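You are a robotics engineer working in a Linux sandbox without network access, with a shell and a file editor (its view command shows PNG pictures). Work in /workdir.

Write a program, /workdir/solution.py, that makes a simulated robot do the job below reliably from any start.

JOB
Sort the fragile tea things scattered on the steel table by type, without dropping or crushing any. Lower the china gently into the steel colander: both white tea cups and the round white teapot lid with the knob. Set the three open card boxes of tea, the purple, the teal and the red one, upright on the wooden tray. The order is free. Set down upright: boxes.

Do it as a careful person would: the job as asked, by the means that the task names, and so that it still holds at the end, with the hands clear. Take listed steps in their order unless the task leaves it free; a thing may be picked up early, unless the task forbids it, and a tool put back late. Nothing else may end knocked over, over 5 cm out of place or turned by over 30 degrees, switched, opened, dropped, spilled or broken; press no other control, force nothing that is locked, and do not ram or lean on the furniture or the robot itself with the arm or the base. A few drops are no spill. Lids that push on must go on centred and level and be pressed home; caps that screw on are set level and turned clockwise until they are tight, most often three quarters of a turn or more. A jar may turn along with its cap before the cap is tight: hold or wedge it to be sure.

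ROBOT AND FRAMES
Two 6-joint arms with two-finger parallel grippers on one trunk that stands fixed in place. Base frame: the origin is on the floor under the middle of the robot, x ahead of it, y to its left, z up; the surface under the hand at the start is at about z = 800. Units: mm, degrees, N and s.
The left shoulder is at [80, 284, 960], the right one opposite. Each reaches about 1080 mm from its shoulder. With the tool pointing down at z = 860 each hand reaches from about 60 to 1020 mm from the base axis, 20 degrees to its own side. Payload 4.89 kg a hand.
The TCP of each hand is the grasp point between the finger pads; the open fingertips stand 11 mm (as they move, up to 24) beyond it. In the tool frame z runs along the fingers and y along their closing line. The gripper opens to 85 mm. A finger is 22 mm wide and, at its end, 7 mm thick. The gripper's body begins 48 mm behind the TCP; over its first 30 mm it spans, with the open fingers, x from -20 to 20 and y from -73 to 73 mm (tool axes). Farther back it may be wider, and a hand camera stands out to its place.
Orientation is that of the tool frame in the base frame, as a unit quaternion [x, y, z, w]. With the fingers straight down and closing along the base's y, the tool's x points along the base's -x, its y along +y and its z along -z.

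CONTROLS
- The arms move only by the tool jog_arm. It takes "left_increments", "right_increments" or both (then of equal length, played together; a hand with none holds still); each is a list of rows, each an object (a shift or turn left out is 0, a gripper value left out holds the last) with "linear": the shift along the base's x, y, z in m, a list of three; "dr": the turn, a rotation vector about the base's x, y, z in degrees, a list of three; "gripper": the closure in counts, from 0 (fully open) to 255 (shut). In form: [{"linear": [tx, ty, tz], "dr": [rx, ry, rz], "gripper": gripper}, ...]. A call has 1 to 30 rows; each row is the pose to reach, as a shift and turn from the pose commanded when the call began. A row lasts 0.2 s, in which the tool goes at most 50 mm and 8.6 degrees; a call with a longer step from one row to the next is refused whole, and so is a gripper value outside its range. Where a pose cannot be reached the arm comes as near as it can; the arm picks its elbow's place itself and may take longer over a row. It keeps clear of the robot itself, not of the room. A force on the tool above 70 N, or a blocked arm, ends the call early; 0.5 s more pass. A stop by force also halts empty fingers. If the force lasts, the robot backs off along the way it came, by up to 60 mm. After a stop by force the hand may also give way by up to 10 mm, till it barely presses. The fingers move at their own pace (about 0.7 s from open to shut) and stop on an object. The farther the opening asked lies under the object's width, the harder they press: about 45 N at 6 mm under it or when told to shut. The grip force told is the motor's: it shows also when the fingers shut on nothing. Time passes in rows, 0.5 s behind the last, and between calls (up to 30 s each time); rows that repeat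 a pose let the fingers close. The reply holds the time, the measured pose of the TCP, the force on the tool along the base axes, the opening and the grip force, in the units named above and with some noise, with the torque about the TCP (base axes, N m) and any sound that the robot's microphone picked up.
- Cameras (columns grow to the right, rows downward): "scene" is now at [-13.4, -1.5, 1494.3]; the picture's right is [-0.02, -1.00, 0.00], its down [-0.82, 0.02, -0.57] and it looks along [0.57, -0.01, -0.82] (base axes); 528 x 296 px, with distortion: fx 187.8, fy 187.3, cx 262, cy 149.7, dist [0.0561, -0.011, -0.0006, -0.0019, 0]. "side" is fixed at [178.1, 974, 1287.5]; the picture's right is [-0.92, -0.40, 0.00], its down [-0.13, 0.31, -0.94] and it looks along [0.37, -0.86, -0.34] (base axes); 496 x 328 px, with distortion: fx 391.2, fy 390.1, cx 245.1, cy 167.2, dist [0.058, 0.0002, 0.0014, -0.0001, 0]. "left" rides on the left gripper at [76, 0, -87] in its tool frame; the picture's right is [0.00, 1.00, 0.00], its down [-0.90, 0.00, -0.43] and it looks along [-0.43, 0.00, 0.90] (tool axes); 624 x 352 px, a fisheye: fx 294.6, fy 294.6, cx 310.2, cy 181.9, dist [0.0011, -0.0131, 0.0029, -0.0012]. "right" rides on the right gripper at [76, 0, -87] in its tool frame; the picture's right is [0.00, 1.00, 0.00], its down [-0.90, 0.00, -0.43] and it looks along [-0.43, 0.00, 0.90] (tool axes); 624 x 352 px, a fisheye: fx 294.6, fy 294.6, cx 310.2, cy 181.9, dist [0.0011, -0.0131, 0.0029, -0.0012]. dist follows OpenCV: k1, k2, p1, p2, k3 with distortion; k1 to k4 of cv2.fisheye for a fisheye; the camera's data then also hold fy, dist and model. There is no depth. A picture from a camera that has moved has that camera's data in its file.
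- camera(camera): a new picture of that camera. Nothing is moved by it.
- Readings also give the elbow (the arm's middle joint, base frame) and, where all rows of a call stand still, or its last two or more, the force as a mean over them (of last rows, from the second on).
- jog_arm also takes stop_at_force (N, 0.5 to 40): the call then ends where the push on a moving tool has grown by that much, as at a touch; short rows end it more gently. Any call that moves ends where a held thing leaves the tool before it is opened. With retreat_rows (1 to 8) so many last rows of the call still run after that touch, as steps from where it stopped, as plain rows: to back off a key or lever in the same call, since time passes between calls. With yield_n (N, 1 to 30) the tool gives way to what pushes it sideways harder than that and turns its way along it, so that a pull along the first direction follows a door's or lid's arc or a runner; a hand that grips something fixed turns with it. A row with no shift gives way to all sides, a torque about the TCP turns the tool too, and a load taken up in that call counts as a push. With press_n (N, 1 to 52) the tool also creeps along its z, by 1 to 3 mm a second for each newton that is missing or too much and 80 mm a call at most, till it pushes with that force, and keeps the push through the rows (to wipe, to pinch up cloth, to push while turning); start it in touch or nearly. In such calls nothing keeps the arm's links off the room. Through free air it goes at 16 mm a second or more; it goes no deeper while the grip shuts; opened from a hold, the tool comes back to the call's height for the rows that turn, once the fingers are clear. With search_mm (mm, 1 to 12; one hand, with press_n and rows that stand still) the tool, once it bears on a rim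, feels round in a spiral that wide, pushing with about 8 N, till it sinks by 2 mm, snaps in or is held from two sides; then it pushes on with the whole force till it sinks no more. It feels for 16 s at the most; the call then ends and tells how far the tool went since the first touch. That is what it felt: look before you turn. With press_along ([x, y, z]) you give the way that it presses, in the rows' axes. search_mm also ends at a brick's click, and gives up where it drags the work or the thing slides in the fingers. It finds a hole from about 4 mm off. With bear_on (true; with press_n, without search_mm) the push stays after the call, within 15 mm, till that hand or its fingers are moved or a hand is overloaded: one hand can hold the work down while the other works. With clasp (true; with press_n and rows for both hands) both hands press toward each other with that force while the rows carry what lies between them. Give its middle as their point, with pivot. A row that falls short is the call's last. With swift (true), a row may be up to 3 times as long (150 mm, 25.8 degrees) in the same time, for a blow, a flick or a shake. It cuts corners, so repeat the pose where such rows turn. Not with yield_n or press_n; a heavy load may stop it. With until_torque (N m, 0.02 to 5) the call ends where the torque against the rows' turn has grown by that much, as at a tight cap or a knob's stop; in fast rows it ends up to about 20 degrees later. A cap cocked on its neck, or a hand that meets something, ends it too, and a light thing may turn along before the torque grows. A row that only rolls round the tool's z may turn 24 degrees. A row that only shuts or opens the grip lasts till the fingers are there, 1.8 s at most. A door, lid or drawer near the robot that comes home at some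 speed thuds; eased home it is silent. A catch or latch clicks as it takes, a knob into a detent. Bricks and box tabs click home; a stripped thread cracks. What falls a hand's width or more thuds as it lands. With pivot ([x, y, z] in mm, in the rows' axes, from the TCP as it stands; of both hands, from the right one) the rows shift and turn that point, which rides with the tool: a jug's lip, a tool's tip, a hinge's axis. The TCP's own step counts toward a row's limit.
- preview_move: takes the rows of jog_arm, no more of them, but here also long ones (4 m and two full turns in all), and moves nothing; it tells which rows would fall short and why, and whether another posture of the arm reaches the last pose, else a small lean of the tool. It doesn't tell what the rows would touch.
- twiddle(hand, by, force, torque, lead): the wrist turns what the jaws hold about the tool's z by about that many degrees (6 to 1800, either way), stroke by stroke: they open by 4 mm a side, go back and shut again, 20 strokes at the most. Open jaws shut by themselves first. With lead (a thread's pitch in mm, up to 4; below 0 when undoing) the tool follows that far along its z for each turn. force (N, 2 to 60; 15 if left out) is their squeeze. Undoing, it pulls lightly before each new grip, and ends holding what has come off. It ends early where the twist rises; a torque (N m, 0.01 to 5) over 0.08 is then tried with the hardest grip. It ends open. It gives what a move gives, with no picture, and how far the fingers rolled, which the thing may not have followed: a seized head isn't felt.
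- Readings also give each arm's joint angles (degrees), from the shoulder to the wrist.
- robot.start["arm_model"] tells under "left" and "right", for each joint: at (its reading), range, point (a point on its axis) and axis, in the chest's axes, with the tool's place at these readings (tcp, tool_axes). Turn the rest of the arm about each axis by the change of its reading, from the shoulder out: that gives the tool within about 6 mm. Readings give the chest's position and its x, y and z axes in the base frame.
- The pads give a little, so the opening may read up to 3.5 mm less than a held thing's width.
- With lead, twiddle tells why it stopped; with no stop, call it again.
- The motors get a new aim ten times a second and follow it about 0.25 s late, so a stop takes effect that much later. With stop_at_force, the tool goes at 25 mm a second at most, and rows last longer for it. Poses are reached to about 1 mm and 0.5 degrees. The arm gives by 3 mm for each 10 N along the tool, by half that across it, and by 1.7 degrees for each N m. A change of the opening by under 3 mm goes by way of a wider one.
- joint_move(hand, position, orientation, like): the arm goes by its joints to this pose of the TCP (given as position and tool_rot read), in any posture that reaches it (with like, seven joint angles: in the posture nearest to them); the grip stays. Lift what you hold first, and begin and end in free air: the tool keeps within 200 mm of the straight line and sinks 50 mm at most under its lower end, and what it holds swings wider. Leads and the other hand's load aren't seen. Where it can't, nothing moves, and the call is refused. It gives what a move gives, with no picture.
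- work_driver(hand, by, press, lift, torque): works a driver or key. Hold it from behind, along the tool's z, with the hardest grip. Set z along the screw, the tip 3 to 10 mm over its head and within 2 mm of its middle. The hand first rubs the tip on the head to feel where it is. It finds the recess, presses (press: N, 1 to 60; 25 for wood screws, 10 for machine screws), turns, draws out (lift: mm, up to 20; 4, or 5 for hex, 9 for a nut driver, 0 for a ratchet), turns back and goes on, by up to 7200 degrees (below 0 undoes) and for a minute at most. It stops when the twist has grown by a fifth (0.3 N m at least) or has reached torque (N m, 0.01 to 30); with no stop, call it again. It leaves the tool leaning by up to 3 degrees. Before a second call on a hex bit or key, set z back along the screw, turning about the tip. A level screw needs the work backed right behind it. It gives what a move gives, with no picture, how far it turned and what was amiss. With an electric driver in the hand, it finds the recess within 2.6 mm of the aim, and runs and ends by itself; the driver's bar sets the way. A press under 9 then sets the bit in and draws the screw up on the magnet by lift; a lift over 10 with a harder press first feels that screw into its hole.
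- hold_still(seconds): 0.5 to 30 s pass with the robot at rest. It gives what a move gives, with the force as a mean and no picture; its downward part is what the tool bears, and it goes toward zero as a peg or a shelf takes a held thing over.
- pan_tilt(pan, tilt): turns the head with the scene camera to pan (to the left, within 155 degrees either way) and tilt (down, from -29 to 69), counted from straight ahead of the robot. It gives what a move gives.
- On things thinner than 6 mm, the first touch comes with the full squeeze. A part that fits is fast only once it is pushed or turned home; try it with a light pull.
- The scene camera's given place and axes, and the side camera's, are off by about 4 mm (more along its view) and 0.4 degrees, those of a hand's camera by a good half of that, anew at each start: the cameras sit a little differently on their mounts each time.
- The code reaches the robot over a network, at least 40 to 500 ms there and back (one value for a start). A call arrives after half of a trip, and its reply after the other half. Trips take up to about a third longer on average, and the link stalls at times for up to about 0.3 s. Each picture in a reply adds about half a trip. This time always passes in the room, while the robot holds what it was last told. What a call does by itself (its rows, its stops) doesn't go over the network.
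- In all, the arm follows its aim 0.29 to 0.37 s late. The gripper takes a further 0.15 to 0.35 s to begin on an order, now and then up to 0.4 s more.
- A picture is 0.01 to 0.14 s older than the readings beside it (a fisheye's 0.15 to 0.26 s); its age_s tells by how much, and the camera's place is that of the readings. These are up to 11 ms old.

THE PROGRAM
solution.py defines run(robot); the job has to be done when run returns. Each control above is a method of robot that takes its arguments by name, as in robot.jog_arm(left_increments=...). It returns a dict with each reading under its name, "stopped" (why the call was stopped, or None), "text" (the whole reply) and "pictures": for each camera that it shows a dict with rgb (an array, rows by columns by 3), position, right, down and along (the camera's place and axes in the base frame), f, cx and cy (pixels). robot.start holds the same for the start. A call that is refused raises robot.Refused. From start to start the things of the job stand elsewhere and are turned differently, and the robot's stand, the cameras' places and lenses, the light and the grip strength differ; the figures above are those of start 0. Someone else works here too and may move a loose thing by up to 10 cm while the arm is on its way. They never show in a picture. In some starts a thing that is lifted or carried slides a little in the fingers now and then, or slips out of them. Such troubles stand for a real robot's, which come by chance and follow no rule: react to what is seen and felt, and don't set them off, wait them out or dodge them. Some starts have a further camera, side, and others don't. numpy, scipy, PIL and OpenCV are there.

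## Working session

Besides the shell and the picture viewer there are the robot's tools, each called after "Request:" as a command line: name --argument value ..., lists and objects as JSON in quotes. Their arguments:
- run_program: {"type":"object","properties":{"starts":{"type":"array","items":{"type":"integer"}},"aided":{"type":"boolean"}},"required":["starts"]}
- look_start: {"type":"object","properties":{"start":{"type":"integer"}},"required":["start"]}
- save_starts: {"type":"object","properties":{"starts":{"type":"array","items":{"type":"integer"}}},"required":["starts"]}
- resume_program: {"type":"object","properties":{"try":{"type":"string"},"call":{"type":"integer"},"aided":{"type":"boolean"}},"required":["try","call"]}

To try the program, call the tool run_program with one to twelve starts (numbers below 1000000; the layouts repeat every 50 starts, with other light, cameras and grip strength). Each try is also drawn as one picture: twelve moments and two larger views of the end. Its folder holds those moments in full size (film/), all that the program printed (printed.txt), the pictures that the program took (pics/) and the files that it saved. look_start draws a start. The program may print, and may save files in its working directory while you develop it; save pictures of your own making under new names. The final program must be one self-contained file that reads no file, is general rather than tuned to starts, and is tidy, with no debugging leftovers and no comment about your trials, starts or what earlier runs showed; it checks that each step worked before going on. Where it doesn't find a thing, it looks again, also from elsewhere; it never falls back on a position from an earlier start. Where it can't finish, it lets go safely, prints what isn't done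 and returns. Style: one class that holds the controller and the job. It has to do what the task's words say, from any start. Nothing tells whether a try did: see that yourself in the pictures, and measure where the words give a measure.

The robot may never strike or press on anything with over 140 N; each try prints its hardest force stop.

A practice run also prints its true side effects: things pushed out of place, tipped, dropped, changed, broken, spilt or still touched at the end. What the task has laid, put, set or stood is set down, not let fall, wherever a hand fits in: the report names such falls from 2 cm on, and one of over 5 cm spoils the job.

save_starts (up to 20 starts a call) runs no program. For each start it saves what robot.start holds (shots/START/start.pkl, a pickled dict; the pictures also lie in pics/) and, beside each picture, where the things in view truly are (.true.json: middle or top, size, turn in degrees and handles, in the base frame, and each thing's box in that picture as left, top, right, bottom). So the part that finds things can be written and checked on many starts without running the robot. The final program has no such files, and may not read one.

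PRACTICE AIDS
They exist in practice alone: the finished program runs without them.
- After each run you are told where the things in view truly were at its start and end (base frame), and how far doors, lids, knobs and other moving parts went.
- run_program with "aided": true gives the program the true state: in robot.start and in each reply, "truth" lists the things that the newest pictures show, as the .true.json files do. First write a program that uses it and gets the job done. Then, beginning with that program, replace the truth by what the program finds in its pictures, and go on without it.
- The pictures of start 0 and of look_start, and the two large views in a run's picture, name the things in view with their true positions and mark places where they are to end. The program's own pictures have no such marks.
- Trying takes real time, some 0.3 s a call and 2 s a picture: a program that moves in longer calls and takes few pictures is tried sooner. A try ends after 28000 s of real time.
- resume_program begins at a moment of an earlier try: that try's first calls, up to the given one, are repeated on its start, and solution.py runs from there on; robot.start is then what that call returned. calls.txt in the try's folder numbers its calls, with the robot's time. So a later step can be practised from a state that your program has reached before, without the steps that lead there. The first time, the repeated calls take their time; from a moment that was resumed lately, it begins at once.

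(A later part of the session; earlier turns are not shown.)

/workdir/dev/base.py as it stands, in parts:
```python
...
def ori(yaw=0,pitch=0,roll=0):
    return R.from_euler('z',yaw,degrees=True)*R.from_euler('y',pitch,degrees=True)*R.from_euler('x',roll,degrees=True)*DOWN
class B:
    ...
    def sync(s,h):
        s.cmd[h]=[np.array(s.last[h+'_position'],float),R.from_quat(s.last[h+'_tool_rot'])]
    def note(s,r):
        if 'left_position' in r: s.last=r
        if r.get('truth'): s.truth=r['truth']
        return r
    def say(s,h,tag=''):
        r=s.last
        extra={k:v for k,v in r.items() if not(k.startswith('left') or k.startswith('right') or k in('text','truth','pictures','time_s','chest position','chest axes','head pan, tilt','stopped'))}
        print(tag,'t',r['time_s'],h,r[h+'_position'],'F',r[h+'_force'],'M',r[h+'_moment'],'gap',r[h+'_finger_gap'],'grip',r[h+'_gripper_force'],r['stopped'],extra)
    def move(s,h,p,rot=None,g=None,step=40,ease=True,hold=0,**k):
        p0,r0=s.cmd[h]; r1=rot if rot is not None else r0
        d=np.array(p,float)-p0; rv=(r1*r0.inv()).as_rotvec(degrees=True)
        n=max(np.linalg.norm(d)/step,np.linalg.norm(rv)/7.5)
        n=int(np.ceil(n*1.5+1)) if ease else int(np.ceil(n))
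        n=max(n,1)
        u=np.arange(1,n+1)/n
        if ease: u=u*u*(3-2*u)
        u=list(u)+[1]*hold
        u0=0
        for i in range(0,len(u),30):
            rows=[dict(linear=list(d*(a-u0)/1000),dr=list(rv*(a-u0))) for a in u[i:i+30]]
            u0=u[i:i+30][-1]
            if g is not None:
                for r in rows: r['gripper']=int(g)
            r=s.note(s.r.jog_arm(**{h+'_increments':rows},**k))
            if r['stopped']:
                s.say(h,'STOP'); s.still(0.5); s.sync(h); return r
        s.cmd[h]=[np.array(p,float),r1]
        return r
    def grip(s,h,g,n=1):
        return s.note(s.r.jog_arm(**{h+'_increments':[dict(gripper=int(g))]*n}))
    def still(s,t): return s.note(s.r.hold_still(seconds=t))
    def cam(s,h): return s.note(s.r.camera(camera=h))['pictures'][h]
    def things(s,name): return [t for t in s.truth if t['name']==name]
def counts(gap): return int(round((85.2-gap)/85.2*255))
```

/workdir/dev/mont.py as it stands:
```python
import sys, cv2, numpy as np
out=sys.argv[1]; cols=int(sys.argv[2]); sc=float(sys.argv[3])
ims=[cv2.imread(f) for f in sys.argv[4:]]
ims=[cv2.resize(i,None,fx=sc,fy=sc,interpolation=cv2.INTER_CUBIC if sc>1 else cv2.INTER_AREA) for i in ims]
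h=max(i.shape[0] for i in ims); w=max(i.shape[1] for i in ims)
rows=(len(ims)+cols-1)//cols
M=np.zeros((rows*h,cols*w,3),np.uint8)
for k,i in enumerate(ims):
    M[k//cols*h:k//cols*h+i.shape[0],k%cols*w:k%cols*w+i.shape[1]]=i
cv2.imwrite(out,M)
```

```bash
cd /workdir; grep -v '^before\|^left_\|^right_\|^chest' runs/003_start0/printed.txt | sed 's/stopped in row \([0-9]*\).*/ROW \1/' | cut -c1-220 | head -75; ls runs/003_start0/pics/*.png; P=runs/003_start0/pics; python3 dev/mont.py view/a.png 3 1 $(ls $P/*.png | grep -v 000_)
```

```text
 t 7.5 left [790.4, 80.0, 998.7] F [0.0, 0.4, -0.1] M [0.02, -0.02, 0.05] gap 0.0 grip 34.8 None {}
STOP t 15.3 left [790.1, 80.7, 846.0] F [-0.5, -0.2, 0.8] M [0.02, -0.04, 0.01] gap 0.0 grip 34.8 ROW 16
r 0 t 16.6 left [790.1, 80.7, 846.0] F [-1.1, -0.2, -0.7] M [0.01, -0.03, 0.0] gap 0.0 grip 34.7 None {}
time_s: 15.3
left joints allow a turn about the tool's z of: [190.0, -160.0]
head pan, tilt: [-1.2, 55.2]
ROW 16
STOP t 25.2 left [790.3, 99.3, 845.9] F [0.4, -0.4, 1.1] M [0.0, 0.0, 0.02] gap 0.0 grip 34.8 ROW 16
r 20 t 26.6 left [790.3, 99.4, 845.9] F [0.0, 0.5, 0.6] M [-0.01, 0.01, 0.02] gap 0.0 grip 35.1 None {}
STOP t 35.2 left [790.3, 114.9, 845.9] F [-0.1, -0.7, 0.9] M [0.02, 0.0, 0.01] gap 0.0 grip 34.7 ROW 16
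r 35 t 36.5 left [789.2, 115.0, 845.9] F [-0.2, 0.1, 0.7] M [-0.01, 0.0, -0.01] gap 0.0 grip 34.8 None {}
STOP t 45.0 left [790.6, 121.6, 845.6] F [0.4, -0.4, 1.3] M [0.02, -0.04, -0.01] gap 0.0 grip 34.8 ROW 16
r 42 t 46.4 left [790.6, 121.6, 845.6] F [-0.8, 0.7, 0.8] M [-0.02, 0.03, 0.01] gap 0.0 grip 34.7 None {}
STOP t 54.3 left [790.3, 128.0, 858.2] F [-0.2, -1.1, 0.4] M [-0.03, 0.0, 0.0] gap 0.0 grip 35.0 ROW 13
r 48 t 55.6 left [790.3, 128.0, 858.4] F [-0.4, -0.5, -0.2] M [0.0, 0.01, -0.01] gap 0.0 grip 34.9 None {}
STOP t 63.1 left [789.8, 135.1, 869.1] F [-0.1, -0.9, 0.0] M [0.02, -0.02, 0.03] gap 0.0 grip 34.8 ROW 11
r 55 t 64.4 left [789.8, 134.9, 869.4] F [0.2, -0.4, 0.0] M [0.0, 0.01, 0.0] gap 0.0 grip 35.0 None {}
STOP t 72.1 left [789.8, 141.5, 876.0] F [-0.3, -0.6, 0.6] M [0.01, -0.02, 0.02] gap 0.0 grip 34.5 ROW 12
r 62 t 73.5 left [789.8, 141.5, 876.2] F [-0.1, -0.1, -0.1] M [-0.02, 0.02, 0.02] gap 0.0 grip 34.8 None {}
STOP t 81.1 left [790.6, 150.0, 885.6] F [0.7, 0.5, -0.3] M [0.0, -0.01, -0.01] gap 0.0 grip 34.6 ROW 12
r 70 t 82.5 left [790.7, 150.0, 886.0] F [-1.1, -0.2, -0.5] M [0.0, 0.01, -0.03] gap 0.0 grip 34.6 None {}
STOP t 90.2 left [789.9, 159.1, 896.2] F [-0.9, 0.0, 0.2] M [0.0, -0.02, 0.02] gap 0.0 grip 34.6 ROW 12
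r 78 t 91.6 left [790.0, 159.1, 896.4] F [0.7, 0.1, -0.4] M [0.0, 0.02, 0.01] gap 0.0 grip 34.6 None {}
STOP t 99.6 left [789.6, 166.1, 901.8] F [-0.5, -0.7, 0.8] M [0.02, 0.0, 0.0] gap 0.0 grip 34.5 ROW 13
r 86 t 101.0 left [789.6, 166.3, 901.9] F [-0.2, -0.2, 0.6] M [0.02, 0.0, -0.02] gap 0.0 grip 34.6 None {}
STOP t 110.5 left [790.0, 174.0, 904.9] F [0.2, -0.5, 0.6] M [0.02, 0.01, 0.0] gap 0.0 grip 34.8 ROW 21
r 94 t 111.8 left [790.0, 174.2, 905.0] F [0.7, -0.6, -0.6] M [0.01, 0.0, 0.03] gap 0.0 grip 34.5 None {}
STOP t 124.9 left [679.3, 328.3, 823.8] F [-0.4, 0.2, 0.8] M [-0.02, 0.01, 0.0] gap 0.0 grip 34.3 ROW 12
table t 126.3 left [679.4, 328.3, 823.8] F [0.5, 0.0, 0.5] M [-0.01, 0.01, 0.04] gap 0.0 grip 34.8 None {}
at cup t 133.7 left [654.0, 525.1, 855.4] F [-0.2, 0.7, -0.6] M [0.03, 0.0, 0.0] gap 84.9 grip 0.0 None {}
cup 76 t 135.9 left [654.1, 525.0, 855.6] F [0.7, 0.6, 0.7] M [0.0, 0.04, 0.01] gap 76.5 grip 0.1 None {}
   t 137.3 left [654.1, 525.0, 855.6] F [-0.1, 0.4, -0.4] M [0.02, 0.03, -0.01] gap 76.5 grip 0.1 None {}
cup 73 t 139.3 left [654.0, 525.0, 855.8] F [0.7, 0.0, 0.6] M [0.04, -0.01, 0.02] gap 74.0 grip 7.7 None {}
   t 140.7 left [654.0, 525.0, 855.8] F [0.9, 0.1, 0.4] M [-0.01, -0.04, -0.01] gap 74.0 grip 7.7 None {}
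cup 70 t 142.1 left [654.0, 525.0, 855.9] F [-0.2, 0.5, 0.5] M [-0.01, 0.0, 0.0] gap 74.0 grip 24.5 None {}
   t 143.5 left [654.0, 525.0, 855.9] F [0.1, 0.1, 0.5] M [0.03, 0.01, 0.01] gap 74.0 grip 24.5 None {}
cup 67 t 144.9 left [653.8, 525.0, 855.9] F [-0.7, -0.2, -0.9] M [0.01, 0.01, -0.01] gap 74.0 grip 43.6 None {}
   t 146.4 left [653.8, 525.0, 855.9] F [0.6, -0.1, 0.2] M [0.01, 0.04, 0.0] gap 74.0 grip 42.9 None {}
cup 64 t 147.6 left [653.8, 525.0, 855.9] F [0.3, -1.4, 1.0] M [0.06, 0.01, 0.03] gap 74.0 grip 43.6 None {}
   t 149.0 left [653.8, 525.0, 855.9] F [-0.2, 0.1, -0.2] M [0.0, 0.02, 0.02] gap 74.0 grip 44.1 None {}
   t 153.3 left [653.8, 525.0, 855.8] F [-0.2, -0.1, 0.2] M [-0.02, -0.01, 0.0] gap 74.0 grip 19.5 None {}
lifted t 156.8 left [653.7, 525.7, 900.7] F [0.1, -0.1, -1.3] M [0.02, -0.01, -0.01] gap 74.0 grip 19.6 None {}
[{'name': 'tea cup', 'centre': [655.0, 526.0, 880.0], 'size': [75.0, 75.0, 69.0], 'yaw': -146.0, 'tilt': 0, 'foot_top_z': [845.0, 914.0]}, {'name': 'tea cup', 'centre': [554.0, 232.0, 835.0], 'size': [75.0, 75.0, 69.0], 
STOP t 162.7 left [655.4, 526.2, 855.9] F [-0.6, -0.7, 0.6] M [0.0, 0.0, -0.05] gap 74.0 grip 20.0 ROW 20
down t 164.0 left [655.4, 526.1, 855.9] F [-0.9, 0.0, -0.4] M [-0.01, 0.02, 0.04] gap 74.0 grip 19.3 None {}
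open t 165.6 left [655.4, 526.0, 855.9] F [-0.4, 1.4, -0.1] M [-0.02, 0.02, 0.0] gap 85.2 grip 0.1 None {}
at lid t 177.2 left [575.8, 46.3, 846.2] F [-0.3, 0.3, -0.2] M [0.01, 0.0, 0.03] gap 50.5 grip 0.1 None {}
lid 22 t 179.4 left [575.7, 46.4, 846.5] F [-0.6, 0.2, 1.0] M [0.01, 0.02, -0.03] gap 22.4 grip 0.2 None {}
lid 19 t 181.4 left [575.7, 46.2, 847.0] F [0.0, -0.7, 0.5] M [0.02, 0.02, 0.02] gap 19.0 grip 0.1 None {}
lid 16 t 183.4 left [575.7, 46.2, 847.0] F [1.1, 0.0, 3.0] M [0.01, 0.02, 0.02] gap 19.0 grip 19.6 None {}
lid 13 t 185.0 left [575.7, 46.1, 847.0] F [-0.6, -0.1, 2.2] M [-0.01, 0.01, -0.02] gap 19.0 grip 34.0 None {}
   t 186.9 left [575.7, 46.1, 847.0] F [-0.5, 0.3, 2.5] M [-0.02, 0.01, -0.03] gap 19.0 grip 34.8 None {}
lifted t 190.3 left [576.5, 49.2, 898.3] F [0.8, 0.0, -1.2] M [0.03, 0.02, 0.01] gap 19.0 grip 34.1 None {}
[{'name': 'teapot lid', 'centre': [577.0, 49.0, 871.0], 'size': [86.0, 86.0, 40.0], 'yaw': 103.0, 'tilt': 0, 'foot_top_z': [851.0, 891.0], 'handles': [[577.0, 49.0, 887.0]]}]
STOP t 208.3 left [575.5, 47.8, 847.0] F [0.1, 0.0, -0.5] M [-0.01, 0.02, 0.01] gap 19.0 grip 35.0 ROW 23
down t 209.7 left [574.7, 47.8, 847.3] F [-1.1, 0.5, -0.1] M [0.01, -0.01, 0.04] gap 19.0 grip 34.9 None {}
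open t 211.6 left [574.8, 47.8, 847.3] F [0.2, -0.4, -0.3] M [0.02, 0.02, 0.02] gap 50.0 grip 0.0 None {}
box 68 t 227.8 right [453.2, -2.8, 848.7] F [-0.2, 0.4, 0.3] M [0.0, 0.03, 0.02] gap 68.7 grip 0.2 None {}
   t 229.1 right [453.2, -2.7, 848.7] F [0.8, 0.2, -0.4] M [0.01, 0.0, 0.03] gap 68.7 grip 0.1 None {}
box 65 t 231.0 right [453.0, -2.7, 848.8] F [-0.3, -0.5, -1.1] M [0.01, 0.0, 0.02] gap 66.0 grip 2.3 None {}
   t 232.3 right [453.2, -2.7, 848.7] F [0.0, 0.4, 0.3] M [0.04, 0.04, 0.0] gap 65.7 grip 2.1 None {}
box 62 t 234.6 right [453.2, -2.7, 848.9] F [-0.5, 0.9, 1.4] M [-0.26, 0.01, -0.03] gap 64.6 grip 17.0 None {}
   t 236.0 right [453.2, -2.7, 848.9] F [-0.2, -1.1, -0.9] M [-0.03, -0.02, -0.02] gap 64.6 grip 16.3 None {}
box 59 t 238.2 right [453.2, -2.4, 849.3] F [-0.6, -0.5, 0.1] M [0.07, -0.05, 0.0] gap 63.8 grip 25.9 None {}
   t 239.7 right [453.2, -2.4, 849.3] F [-0.1, 0.9, 1.3] M [0.21, -0.13, 0.06] gap 63.8 grip 25.9 None {}
lifted t 243.7 right [454.3, -2.2, 898.4] F [0.5, 0.8, -1.6] M [0.01, 0.0, 0.01] gap 63.8 grip 25.9 None {}
STOP t 249.8 right [453.5, 0.5, 849.3] F [0.2, 1.2, 0.0] M [0.21, -0.05, -0.04] gap 63.8 grip 25.7 ROW 23
down t 251.2 right [452.6, 0.6, 849.2] F [-0.1, 0.5, -1.7] M [-0.01, -0.02, 0.02] gap 63.8 grip 26.1 None {}
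open t 252.8 right [452.6, 0.5, 849.3] F [0.2, 0.6, 0.7] M [-0.01, 0.0, 0.01] gap 85.4 grip 0.1 None {}
runs/003_start0/pics/000_left.png
runs/003_start0/pics/000_right.png
runs/003_start0/pics/000_scene.png
runs/003_start0/pics/000_side.png
runs/003_start0/pics/086_left.png
runs/003_start0/pics/098_left.png
runs/003_start0/pics/104_left.png
runs/003_start0/pics/105_side.png
runs/003_start0/pics/114_left.png
runs/003_start0/pics/116_left.png
runs/003_start0/pics/125_left.png
runs/003_start0/pics/126_side.png
runs/003_start0/pics/129_right.png
runs/003_start0/pics/140_right.png
runs/003_start0/pics/150_right.png
runs/003_start0/pics/153_right.png
runs/003_start0/pics/159_right.png
```

View /workdir/view/a.png

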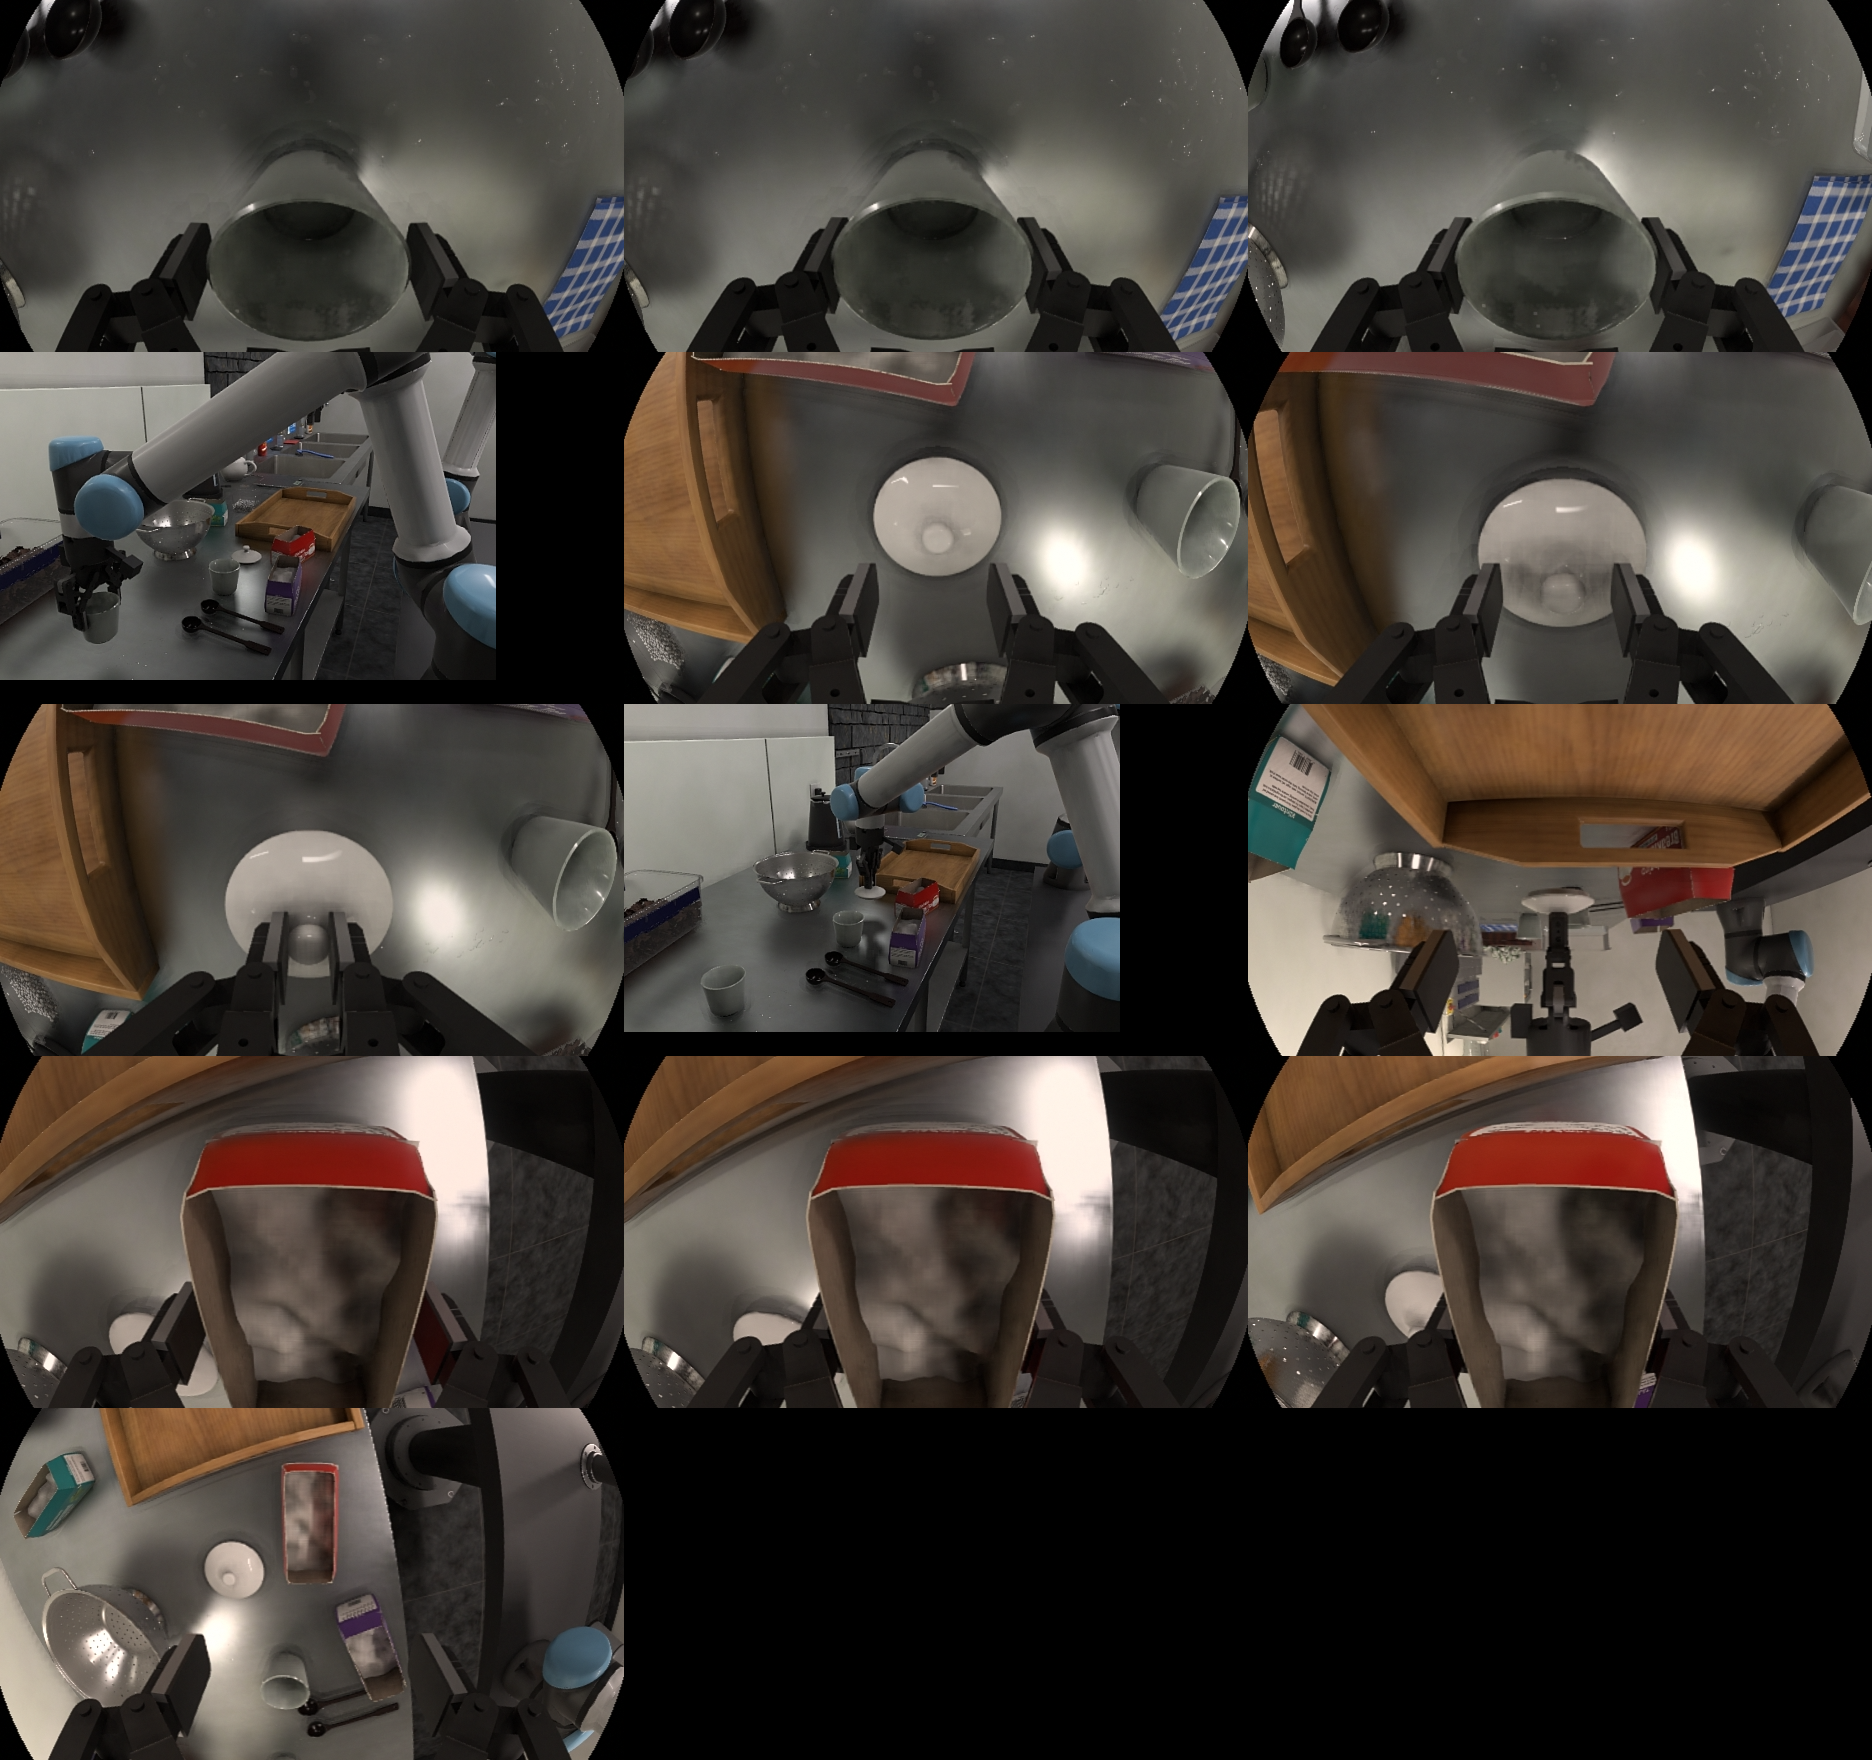

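```bash
cd /workdir; python3 - <<'E'
s=open('dev/base.py').read()
s=s.replace("""                s.say(h,'STOP'); s.still(0.5); s.sync(h); return r
""","""                s.say(h,'STOP')
                m=np.array(r[h+'_position']); L=d@d
                a=np.clip((m-p0)@d/L,0,1) if L>1 else 0
                s.cmd[h]=[p0+a*d,R.from_rotvec(rv*a,degrees=True)*r0]; return r
""")
s=s.replace("r['stopped'],extra)","(r['stopped'] or '')[:40],{k:v for k,v in extra.items() if not k.startswith('stopped')})")
s=s.replace("    def grip(s","""    def exact(s,h,p,rot=None,**k):
        s.move(h,p,rot,hold=1,**k)
        for _ in range(2):
            e=np.array(p,float)-s.last[h+'_position']
            if np.linalg.norm(e)<0.7: break
            s.note(s.r.jog_arm(**{h+'_increments':[dict(linear=list(e/1000))]*2}))
    def grip(s""")
open('dev/base.py','w').write(s)
E
cat dev/base.py > solution.py; cat >> solution.py <<'E'
def run(robot):
    b=B(robot); T=robot.start['truth']
    th=lambda n:[t for t in T if t['name']==n]
    c=np.array(th('colander')[0]['centre'])
    h='left'
    b.move('right',[500,-250,1150])
    cup=np.array(th('tea cup')[0]['centre'])
    b.exact(h,[cup[0],cup[1],900]); b.move(h,[cup[0],cup[1],858]); b.grip(h,counts(70.5)); b.say(h,'cup')
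    b.move(h,[cup[0],cup[1],1050]); b.move(h,[600,150,1050])
    # camera of the right hand looks level along +y
    b.move('right',[600,20,1120],ori(90,-64.5)); b.still(0.5); b.cam('right')
    b.move(h,[600,150,1050],ori(90)); b.still(0.5); b.cam('right')
    b.move('right',[600,0,1220],ori(90,-64.5)); b.still(0.5); b.cam('right')
    b.move(h,[600,150,1050],ori(0)); b.still(0.5); b.cam('right')
    b.move('right',[600,20,1120],ori(90,-64.5))
    b.move(h,[600,150,1050],ori(0,25)); b.still(2); b.cam('right'); print(b.things('tea cup'))
    b.move(h,[600,150,1050],ori(0,0))
    b.move('right',[500,-250,1150],ori())
    b.move(h,[c[0],c[1],1020]); 
    for r,z0 in((0,900),(22,900),(27,905),(32,915),(38,925),(46,935),(54,945)):
        b.exact(h,[c[0]+r,c[1],z0])
        res=b.move(h,[c[0]+r,c[1],z0-40],step=2,ease=False,stop_at_force=1.2); b.say(h,f'r {r}')
        b.move(h,b.cmd[h][0]+[0,0,25])
    b.move(h,[c[0],c[1],1020]); b.cam(h); print(b.things('colander'))
    b.move(h,[cup[0],cup[1],1020]); b.move(h,[cup[0],cup[1],870]); b.move(h,[cup[0],cup[1],850],step=2.5,ease=False,stop_at_force=2); b.grip(h,0)
    b.move(h,[cup[0],cup[1],1020])
    lid=np.array(th('teapot lid')[0]['centre'])
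    b.exact(h,[lid[0],lid[1],900],g=counts(45)); b.move(h,[lid[0],lid[1],846]); b.grip(h,counts(15.5)); b.say(h,'lid')
    b.move(h,[lid[0],lid[1],1050]); b.move(h,[600,100,1050])
    b.move('right',[600,20,1120],ori(90,-64.5)); b.still(0.5); b.cam('right')
    b.move(h,[600,100,1050],ori(0,40)); b.still(2); b.cam('right'); print(b.things('teapot lid'))
    b.move(h,[600,120,1050],ori(90,0)); b.still(2); b.cam('right'); print(b.things('teapot lid'))
    b.move('right',[500,-250,1150],ori())
    b.move(h,[c[0],c[1],1020],ori(0)); 
    for r,tilt,z0 in((0,0,885),(15,0,900),(25,0,910),(20,25,905),(30,35,915),(35,45,915),(30,45,915)):
        b.exact(h,[c[0]+r,c[1],z0],ori(0,-tilt))
        res=b.move(h,[c[0]+r,c[1],z0-50],step=2,ease=False,stop_at_force=1.2); b.say(h,f'lid r {r} tilt {tilt}')
        b.cam(h); print(b.things('teapot lid'))
        if tilt==45 and r==30: break
        b.move(h,b.cmd[h][0]+[0,0,25])
    b.grip(h,counts(32)); b.cam(h); print(b.things('teapot lid'))
    b.move(h,b.cmd[h][0]+[-30,0,40]); b.move(h,[c[0],c[1],1050],ori(0)); b.cam(h); print(b.things('teapot lid'))
E
```

```text
(no output)
```

Request:
run_program --starts '[0]' --aided true

```text
start 0: the program ran to its end; ended at 270 s after 127 calls; force stops 0; side effects: teapot lid was dropped, not set down; teapot lid was let fall 5 cm into its place; picture: runs/004_start0/film.png
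truly, at the start (base frame, mm): tea box middle [413.0, 208.0, 839.0], turned 98.0 degrees; wooden tray middle [520.0, -320.0, 831.0], turned -90.0 degrees; tea box middle [821.0, -169.0, 839.0], turned -167.0 degrees; tea box middle [453.0, 0.0, 839.0], turned -105.0 degrees; tea cup middle [655.0, 525.0, 835.0], turned -146.0 degrees; colander middle [790.0, 80.0, 862.0], turned -90.0 degrees; tea cup middle [554.0, 232.0, 835.0], turned 40.0 degrees; teapot lid middle [576.0, 49.0, 820.0], turned 103.0 degrees; measuring spoon middle [469.0, 328.0, 803.0], turned 0.0 degrees; measuring spoon middle [472.0, 399.0, 803.0], turned 0.0 degrees
truly, at the end (base frame, mm): tea box middle [413.0, 208.0, 839.0], turned 98.0 degrees; wooden tray middle [520.0, -320.0, 831.0], turned -90.0 degrees; tea box middle [821.0, -169.0, 839.0], turned -167.0 degrees; tea box middle [453.0, 0.0, 839.0], turned -105.0 degrees; tea cup middle [658.0, 525.0, 835.0], turned -146.0 degrees; colander middle [785.0, 80.0, 862.0], turned -91.0 degrees; tea cup middle [554.0, 232.0, 835.0], turned 40.0 degrees; teapot lid middle [792.0, 79.0, 842.0], turned 100.0 degrees; front handle of the herb box middle [915.0, 429.0, 897.0], turned to 0.0 degrees (shut 0.0, open 95.0); rock sugar tub middle [750.0, -360.0, 835.0], turned -87.0 degrees
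truly, parts that move: front handle of the herb box turns from 0 (shut) to 95 (open) degrees: 0 at the start, 0 to 0 on the way, 0 at the end; front handle of the first large storage box turns from 0 (shut) to 95 (open) degrees: 0 at the start, 0 to 0 on the way, 0 at the end; front handle of the second large storage box turns from 0 (shut) to 95 (open) degrees: 0 at the start, 0 to 0 on the way, 0 at the end
03, 0.0, -0.03] gap 19.3 grip 21.9 stopped in row 21 (left hand): the force {}
[{'name': 'teapot lid', 'centre': [813.0, 80.0, 845.0], 'size': [86.0, 86.0, 40.0], 'yaw': 103.0, 'tilt': 0, 'foot_top_z': [825.0, 865.0], 'handles': [[813.0, 80.0, 861.0]]}]
STOP t 235.5 left [809.8, 80.1, 880.7] F [0.1, -0.2, 0.0] M [-0.01, 0.06, -0.01] gap 19.3 grip 22.3 stopped in row 15 (left hand): the force {}
lid r 20 tilt 25 t 235.5 left [809.8, 80.1, 880.7] F [0.1, -0.2, 0.0] M [-0.01, 0.06, -0.01] gap 19.3 grip 22.3 stopped in row 15 (left hand): the force {}
[{'name': 'teapot lid', 'centre': [820.0, 80.0, 855.0], 'size': [86.0, 86.0, 40.0], 'yaw': 102.0, 'tilt': 25, 'foot_top_z': [816.0, 895.0], 'handles': [[814.0, 80.0, 870.0]]}]
STOP t 244.5 left [819.2, 80.6, 890.8] F [0.1, -0.1, -1.4] M [-0.01, 0.0, 0.03] gap 19.3 grip 22.9 stopped in row 15 (left hand): the force {}
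lid r 30 tilt 35 t 244.5 left [819.2, 80.6, 890.8] F [0.1, -0.1, -1.4] M [-0.01, 0.0, 0.03] gap 19.3 grip 22.9 stopped in row 15 (left hand): the force {}
[{'name': 'teapot lid', 'centre': [834.0, 80.0, 868.0], 'size': [86.0, 86.0, 40.0], 'yaw': 101.0, 'tilt': 35, 'foot_top_z': [822.0, 914.0], 'handles': [[825.0, 80.0, 881.0]]}]
STOP t 253.9 left [824.9, 80.1, 905.0] F [0.8, -0.2, -1.1] M [0.04, 0.02, 0.01] gap 19.3 grip 22.3 stopped in row 7 (left hand): the force  {}
lid r 35 tilt 45 t 253.9 left [824.9, 80.1, 905.0] F [0.8, -0.2, -1.1] M [0.04, 0.02, 0.01] gap 19.3 grip 22.3 stopped in row 7 (left hand): the force  {}
[{'name': 'teapot lid', 'centre': [843.0, 80.0, 885.0], 'size': [86.0, 86.0, 40.0], 'yaw': 100.0, 'tilt': 45, 'foot_top_z': [834.0, 935.0], 'handles': [[832.0, 80.0, 896.0]]}]
STOP t 261.6 left [818.8, 80.6, 914.6] F [1.5, -0.4, 0.5] M [0.0, 0.18, -0.01] gap 19.3 grip 22.7 stopped in row 2 (left hand): the force  {}
lid r 30 tilt 45 t 261.6 left [818.8, 80.6, 914.6] F [1.5, -0.4, 0.5] M [0.0, 0.18, -0.01] gap 19.3 grip 22.7 stopped in row 2 (left hand): the force  {}
[{'name': 'teapot lid', 'centre': [837.0, 81.0, 895.0], 'size': [86.0, 86.0, 40.0], 'yaw': 100.0, 'tilt': 44, 'foot_top_z': [844.0, 945.0], 'handles': [[826.0, 80.0, 906.0]]}]
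[{'name': 'teapot lid', 'centre': [795.0, 78.0, 842.0], 'size': [86.0, 86.0, 40.0], 'yaw': 100.0, 'tilt': 0, 'foot_top_z': [822.0, 862.0], 'handles': [[795.0, 78.0, 858.0]]}]
[{'name': 'teapot lid', 'centre': [792.0, 79.0, 842.0], 'size': [86.0, 86.0, 40.0], 'yaw': 100.0, 'tilt': 0, 'foot_top_z': [822.0, 862.0], 'handles': [[792.0, 79.0, 858.0]]}]
```

```bash
cd /workdir; D=$(ls -d runs/*|tail -1); grep -v '^STOP' $D/printed.txt | cut -c1-250; P=$D/pics; ls $P/*.png | xargs -n1 basename | tr '\n' ' '; python3 dev/mont.py view/a.png 3 1 $(ls $P/*.png | grep -v 000_|head -9)
```

```text
cup t 11.2 left [654.3, 523.4, 859.7] F [0.1, 0.7, 0.9] M [0.0, 0.01, -0.04] gap 74.5 grip 21.2  {}
[{'name': 'tea cup', 'centre': [590.0, 150.0, 1027.0], 'size': [75.0, 75.0, 69.0], 'yaw': -144.0, 'tilt': 25, 'foot_top_z': [973.0, 1080.0]}, {'name': 'tea cup', 'centre': [554.0, 232.0, 835.0], 'size': [75.0, 75.0, 69.0], 'yaw': 40.0, 'tilt': 0, 'fo
r 0 t 70.2 left [788.7, 78.8, 881.5] F [0.3, 0.1, 0.4] M [-0.04, -0.03, -0.02] gap 74.5 grip 21.0 stopped in row 12 (left hand): the force {}
r 22 t 79.2 left [812.5, 80.4, 881.6] F [-0.3, 0.6, 0.2] M [-0.03, 0.01, 0.05] gap 74.5 grip 21.3 stopped in row 11 (left hand): the force {}
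r 27 t 88.8 left [817.2, 81.0, 881.7] F [0.0, -1.0, 1.6] M [0.0, 0.01, -0.03] gap 74.5 grip 21.8 stopped in row 14 (left hand): the force {}
r 32 t 99.3 left [822.8, 79.9, 881.6] F [0.5, 0.3, 0.2] M [-0.01, -0.01, 0.0] gap 74.5 grip 21.2 stopped in row 19 (left hand): the force {}
r 38 t 110.1 left [829.4, 80.0, 887.6] F [-0.4, 0.5, -0.2] M [-0.01, 0.01, -0.02] gap 74.5 grip 21.1 stopped in row 20 (left hand): the force {}
r 46 t 120.9 left [835.7, 79.8, 895.7] F [0.3, 0.0, -1.3] M [0.01, 0.03, 0.02] gap 74.5 grip 21.6  {}
r 54 t 132.1 left [845.9, 81.1, 906.2] F [-0.1, 0.1, -0.6] M [-0.01, -0.02, -0.03] gap 74.5 grip 21.3 stopped in row 20 (left hand): the force {}
[{'name': 'colander', 'centre': [790.0, 80.0, 862.0], 'size': [300.0, 236.0, 125.0], 'yaw': -90.0, 'tilt': 0, 'foot_top_z': [800.0, 925.0], 'handles': [[790.0, -67.0, 921.0], [790.0, 227.0, 921.0]]}]
lid t 160.4 left [577.5, 49.0, 847.3] F [-1.1, 0.0, 3.9] M [0.0, 0.07, 0.0] gap 19.3 grip 22.3  {}
[{'name': 'teapot lid', 'centre': [581.0, 100.0, 1030.0], 'size': [86.0, 86.0, 40.0], 'yaw': 100.0, 'tilt': 40, 'foot_top_z': [981.0, 1078.0], 'handles': [[591.0, 100.0, 1042.0]]}]
[{'name': 'teapot lid', 'centre': [600.0, 118.0, 1024.0], 'size': [86.0, 86.0, 40.0], 'yaw': -167.0, 'tilt': 0, 'foot_top_z': [1003.0, 1044.0], 'handles': [[600.0, 118.0, 1039.0]]}]
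lid r 0 tilt 0 t 206.4 left [788.3, 81.4, 869.6] F [-0.2, -0.2, 1.0] M [-0.05, -0.04, 0.02] gap 19.3 grip 22.5 stopped in row 10 (left hand): the force {}
[{'name': 'teapot lid', 'centre': [787.0, 81.0, 842.0], 'size': [86.0, 86.0, 40.0], 'yaw': 103.0, 'tilt': 0, 'foot_top_z': [822.0, 862.0], 'handles': [[787.0, 81.0, 858.0]]}]
lid r 15 tilt 0 t 215.8 left [805.1, 80.3, 869.2] F [0.8, 0.5, -0.4] M [-0.04, -0.01, -0.03] gap 19.3 grip 22.6 stopped in row 17 (left hand): the force {}
[{'name': 'teapot lid', 'centre': [804.0, 81.0, 842.0], 'size': [86.0, 86.0, 40.0], 'yaw': 103.0, 'tilt': 0, 'foot_top_z': [822.0, 862.0], 'handles': [[804.0, 81.0, 858.0]]}]
lid r 25 tilt 0 t 227.3 left [814.5, 79.9, 872.0] F [-0.1, 0.5, 1.0] M [-0.03, 0.0, -0.03] gap 19.3 grip 21.9 stopped in row 21 (left hand): the force {}
[{'name': 'teapot lid', 'centre': [813.0, 80.0, 845.0], 'size': [86.0, 86.0, 40.0], 'yaw': 103.0, 'tilt': 0, 'foot_top_z': [825.0, 865.0], 'handles': [[813.0, 80.0, 861.0]]}]
lid r 20 tilt 25 t 235.5 left [809.8, 80.1, 880.7] F [0.1, -0.2, 0.0] M [-0.01, 0.06, -0.01] gap 19.3 grip 22.3 stopped in row 15 (left hand): the force {}
[{'name': 'teapot lid', 'centre': [820.0, 80.0, 855.0], 'size': [86.0, 86.0, 40.0], 'yaw': 102.0, 'tilt': 25, 'foot_top_z': [816.0, 895.0], 'handles': [[814.0, 80.0, 870.0]]}]
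lid r 30 tilt 35 t 244.5 left [819.2, 80.6, 890.8] F [0.1, -0.1, -1.4] M [-0.01, 0.0, 0.03] gap 19.3 grip 22.9 stopped in row 15 (left hand): the force {}
[{'name': 'teapot lid', 'centre': [834.0, 80.0, 868.0], 'size': [86.0, 86.0, 40.0], 'yaw': 101.0, 'tilt': 35, 'foot_top_z': [822.0, 914.0], 'handles': [[825.0, 80.0, 881.0]]}]
lid r 35 tilt 45 t 253.9 left [824.9, 80.1, 905.0] F [0.8, -0.2, -1.1] M [0.04, 0.02, 0.01] gap 19.3 grip 22.3 stopped in row 7 (left hand): the force  {}
[{'name': 'teapot lid', 'centre': [843.0, 80.0, 885.0], 'size': [86.0, 86.0, 40.0], 'yaw': 100.0, 'tilt': 45, 'foot_top_z': [834.0, 935.0], 'handles': [[832.0, 80.0, 896.0]]}]
lid r 30 tilt 45 t 261.6 left [818.8, 80.6, 914.6] F [1.5, -0.4, 0.5] M [0.0, 0.18, -0.01] gap 19.3 grip 22.7 stopped in row 2 (left hand): the force  {}
[{'name': 'teapot lid', 'centre': [837.0, 81.0, 895.0], 'size': [86.0, 86.0, 40.0], 'yaw': 100.0, 'tilt': 44, 'foot_top_z': [844.0, 945.0], 'handles': [[826.0, 80.0, 906.0]]}]
[{'name': 'teapot lid', 'centre': [795.0, 78.0, 842.0], 'size': [86.0, 86.0, 40.0], 'yaw': 100.0, 'tilt': 0, 'foot_top_z': [822.0, 862.0], 'handles': [[795.0, 78.0, 858.0]]}]
[{'name': 'teapot lid', 'centre': [792.0, 79.0, 842.0], 'size': [86.0, 86.0, 40.0], 'yaw': 100.0, 'tilt': 0, 'foot_top_z': [822.0, 862.0], 'handles': [[792.0, 79.0, 858.0]]}]
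000_left.png 000_right.png 000_scene.png 000_side.png 013_right.png 017_right.png 021_right.png 025_right.png 030_right.png 082_left.png 100_right.png 103_right.png 107_right.png 115_left.png 121_left.png 128_left.png 133_left.png 138_left.png 145_left.png 151_left.png 154_left.png 157_left.png 
```

View /workdir/view/a.png

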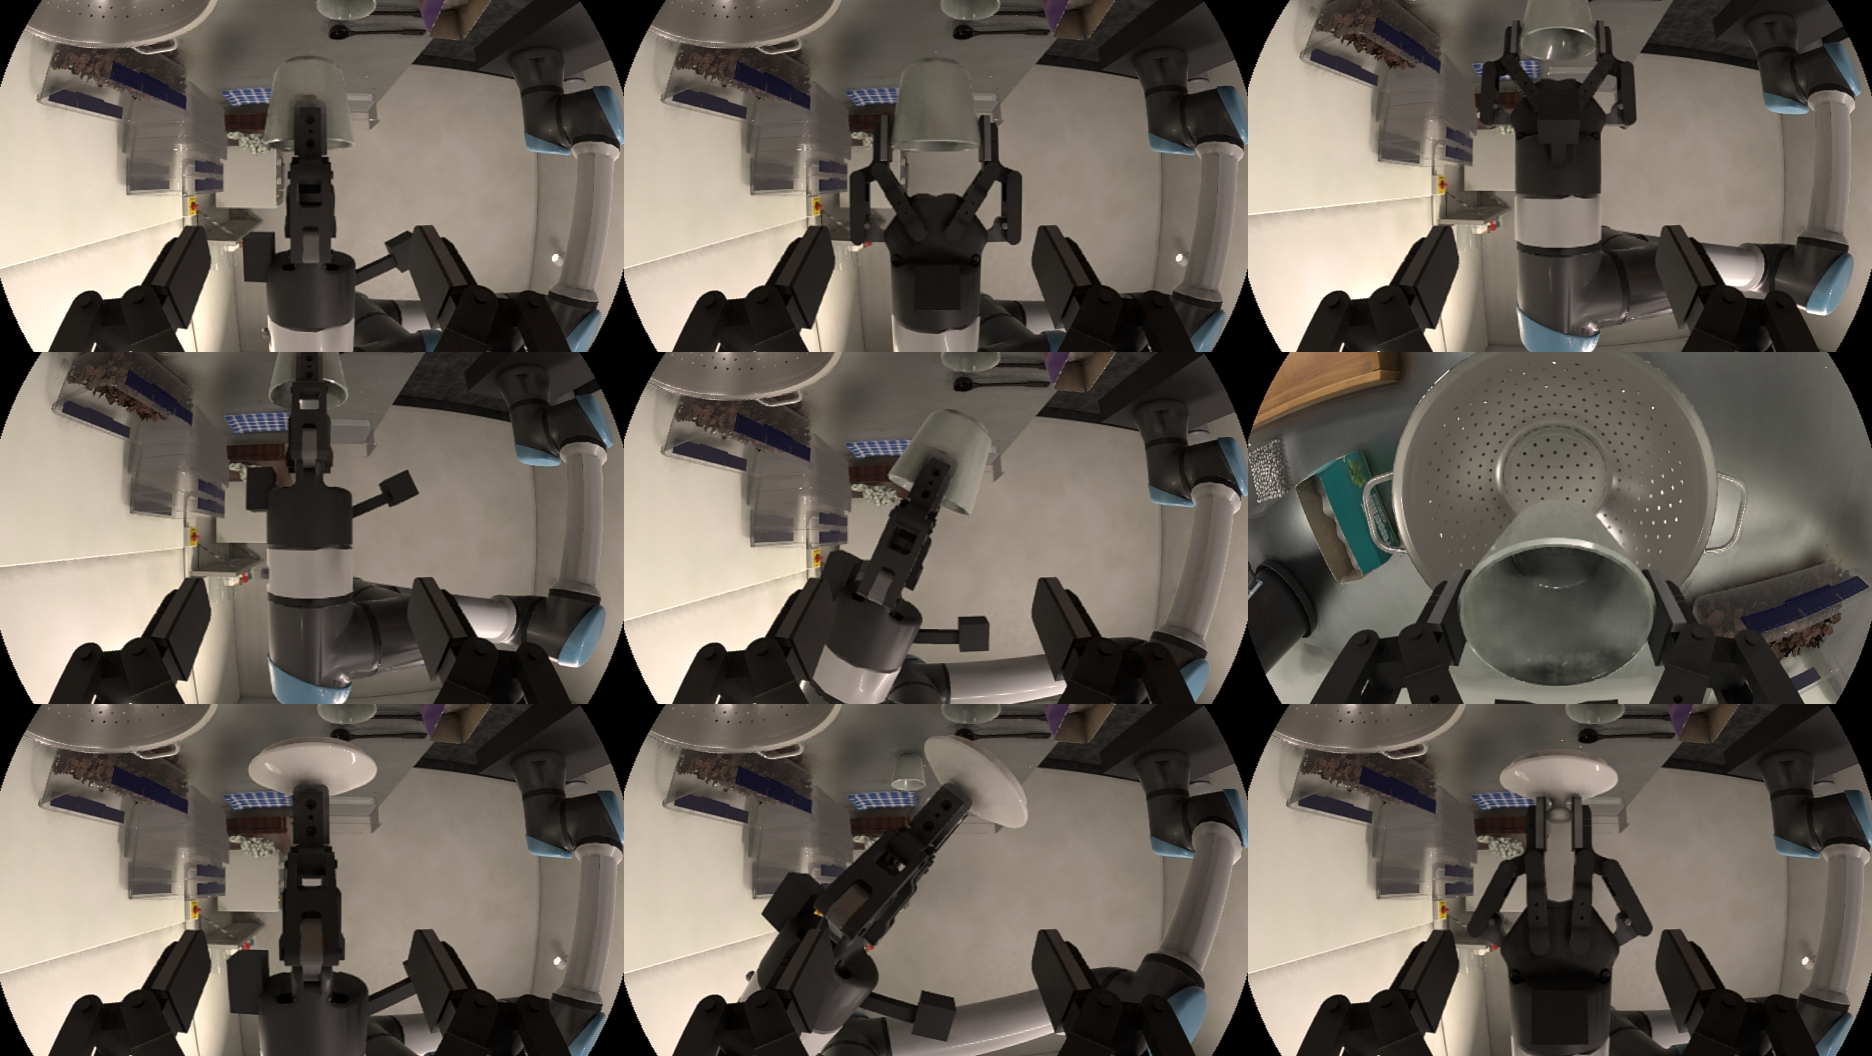

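```bash
cd /workdir; cat > dev/cam.py <<'E'
import numpy as np, cv2, json
def load(f):
    p=json.load(open(f.replace('.png','.json'))); p['rgb']=cv2.imread(f)[:,:,::-1].copy()
    for k in('position','right','down','along'): p[k]=np.array(p[k],float)
    return p
def project(p,X):
    d=np.asarray(X,float)-p['position']
    x,y,z=d@p['right'],d@p['down'],d@p['along']
    k=p['dist']
    if p['model']=='fisheye':
        r=np.hypot(x,y)+1e-9; t=np.arctan2(r,z); t2=t*t
        s=t*(1+t2*(k[0]+t2*(k[1]+t2*(k[2]+t2*k[3]))))/r
        u,v=x*s,y*s
    else:
        x,y=x/z,y/z; r2=x*x+y*y; s=1+r2*(k[0]+r2*(k[1]+r2*k[4]))
        u=x*s+2*k[2]*x*y+k[3]*(r2+2*x*x); v=y*s+k[2]*(r2+2*y*y)+2*k[3]*x*y
    return np.stack([p['cx']+p['f']*u,p['cy']+p['fy']*v],-1)
def rect(p,o,a,b,ra,rb,res,grid=10,gain=1.0):
    A=np.arange(ra[0],ra[1],res); Bv=np.arange(rb[0],rb[1],res)
    X=np.array(o,float)+A[None,:,None]*np.array(a,float)+Bv[:,None,None]*np.array(b,float)
    uv=project(p,X).astype(np.float32)
    im=cv2.remap(p['rgb'][:,:,::-1].copy(),uv[...,0],uv[...,1],cv2.INTER_CUBIC)
    im=(255*(im/255.)**(1/gain)).astype(np.uint8)
    if grid:
        ov=im.copy()
        for t in range(int(np.ceil(ra[0]/grid))*grid,int(ra[1]),grid):
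            cv2.line(ov,(int((t-ra[0])/res),0),(int((t-ra[0])/res),im.shape[0]),(0,0,255) if t%(5*grid)==0 else(0,255,0),1)
        for t in range(int(np.ceil(rb[0]/grid))*grid,int(rb[1]),grid):
            cv2.line(ov,(0,int((t-rb[0])/res)),(im.shape[1],int((t-rb[0])/res)),(0,0,255) if t%(5*grid)==0 else(0,255,0),1)
        im=cv2.addWeighted(im,.75,ov,.25,0)
    return im
E
python3 - <<'E'
import sys; sys.path.insert(0,'dev')
from cam import *
P='runs/004_start0/pics/'
ims=[rect(load(P+'017_right.png'),[600,150,1050],[1,0,0],[0,0,-1],(-100,100),(-120,70),0.33,gain=1.8),
rect(load(P+'107_right.png'),[600,120,1050],[1,0,0],[0,0,-1],(-100,100),(-120,70),0.33,gain=1.8),
rect(load(P+'025_right.png'),[600,150,1050],[1,0,0],[0,0,-1],(-120,80),(-170,20),0.33,gain=1.8)]
cv2.imwrite('view/a.png',np.hstack([i[:570,:600] for i in ims]))
E
```

```text
(no output)
```

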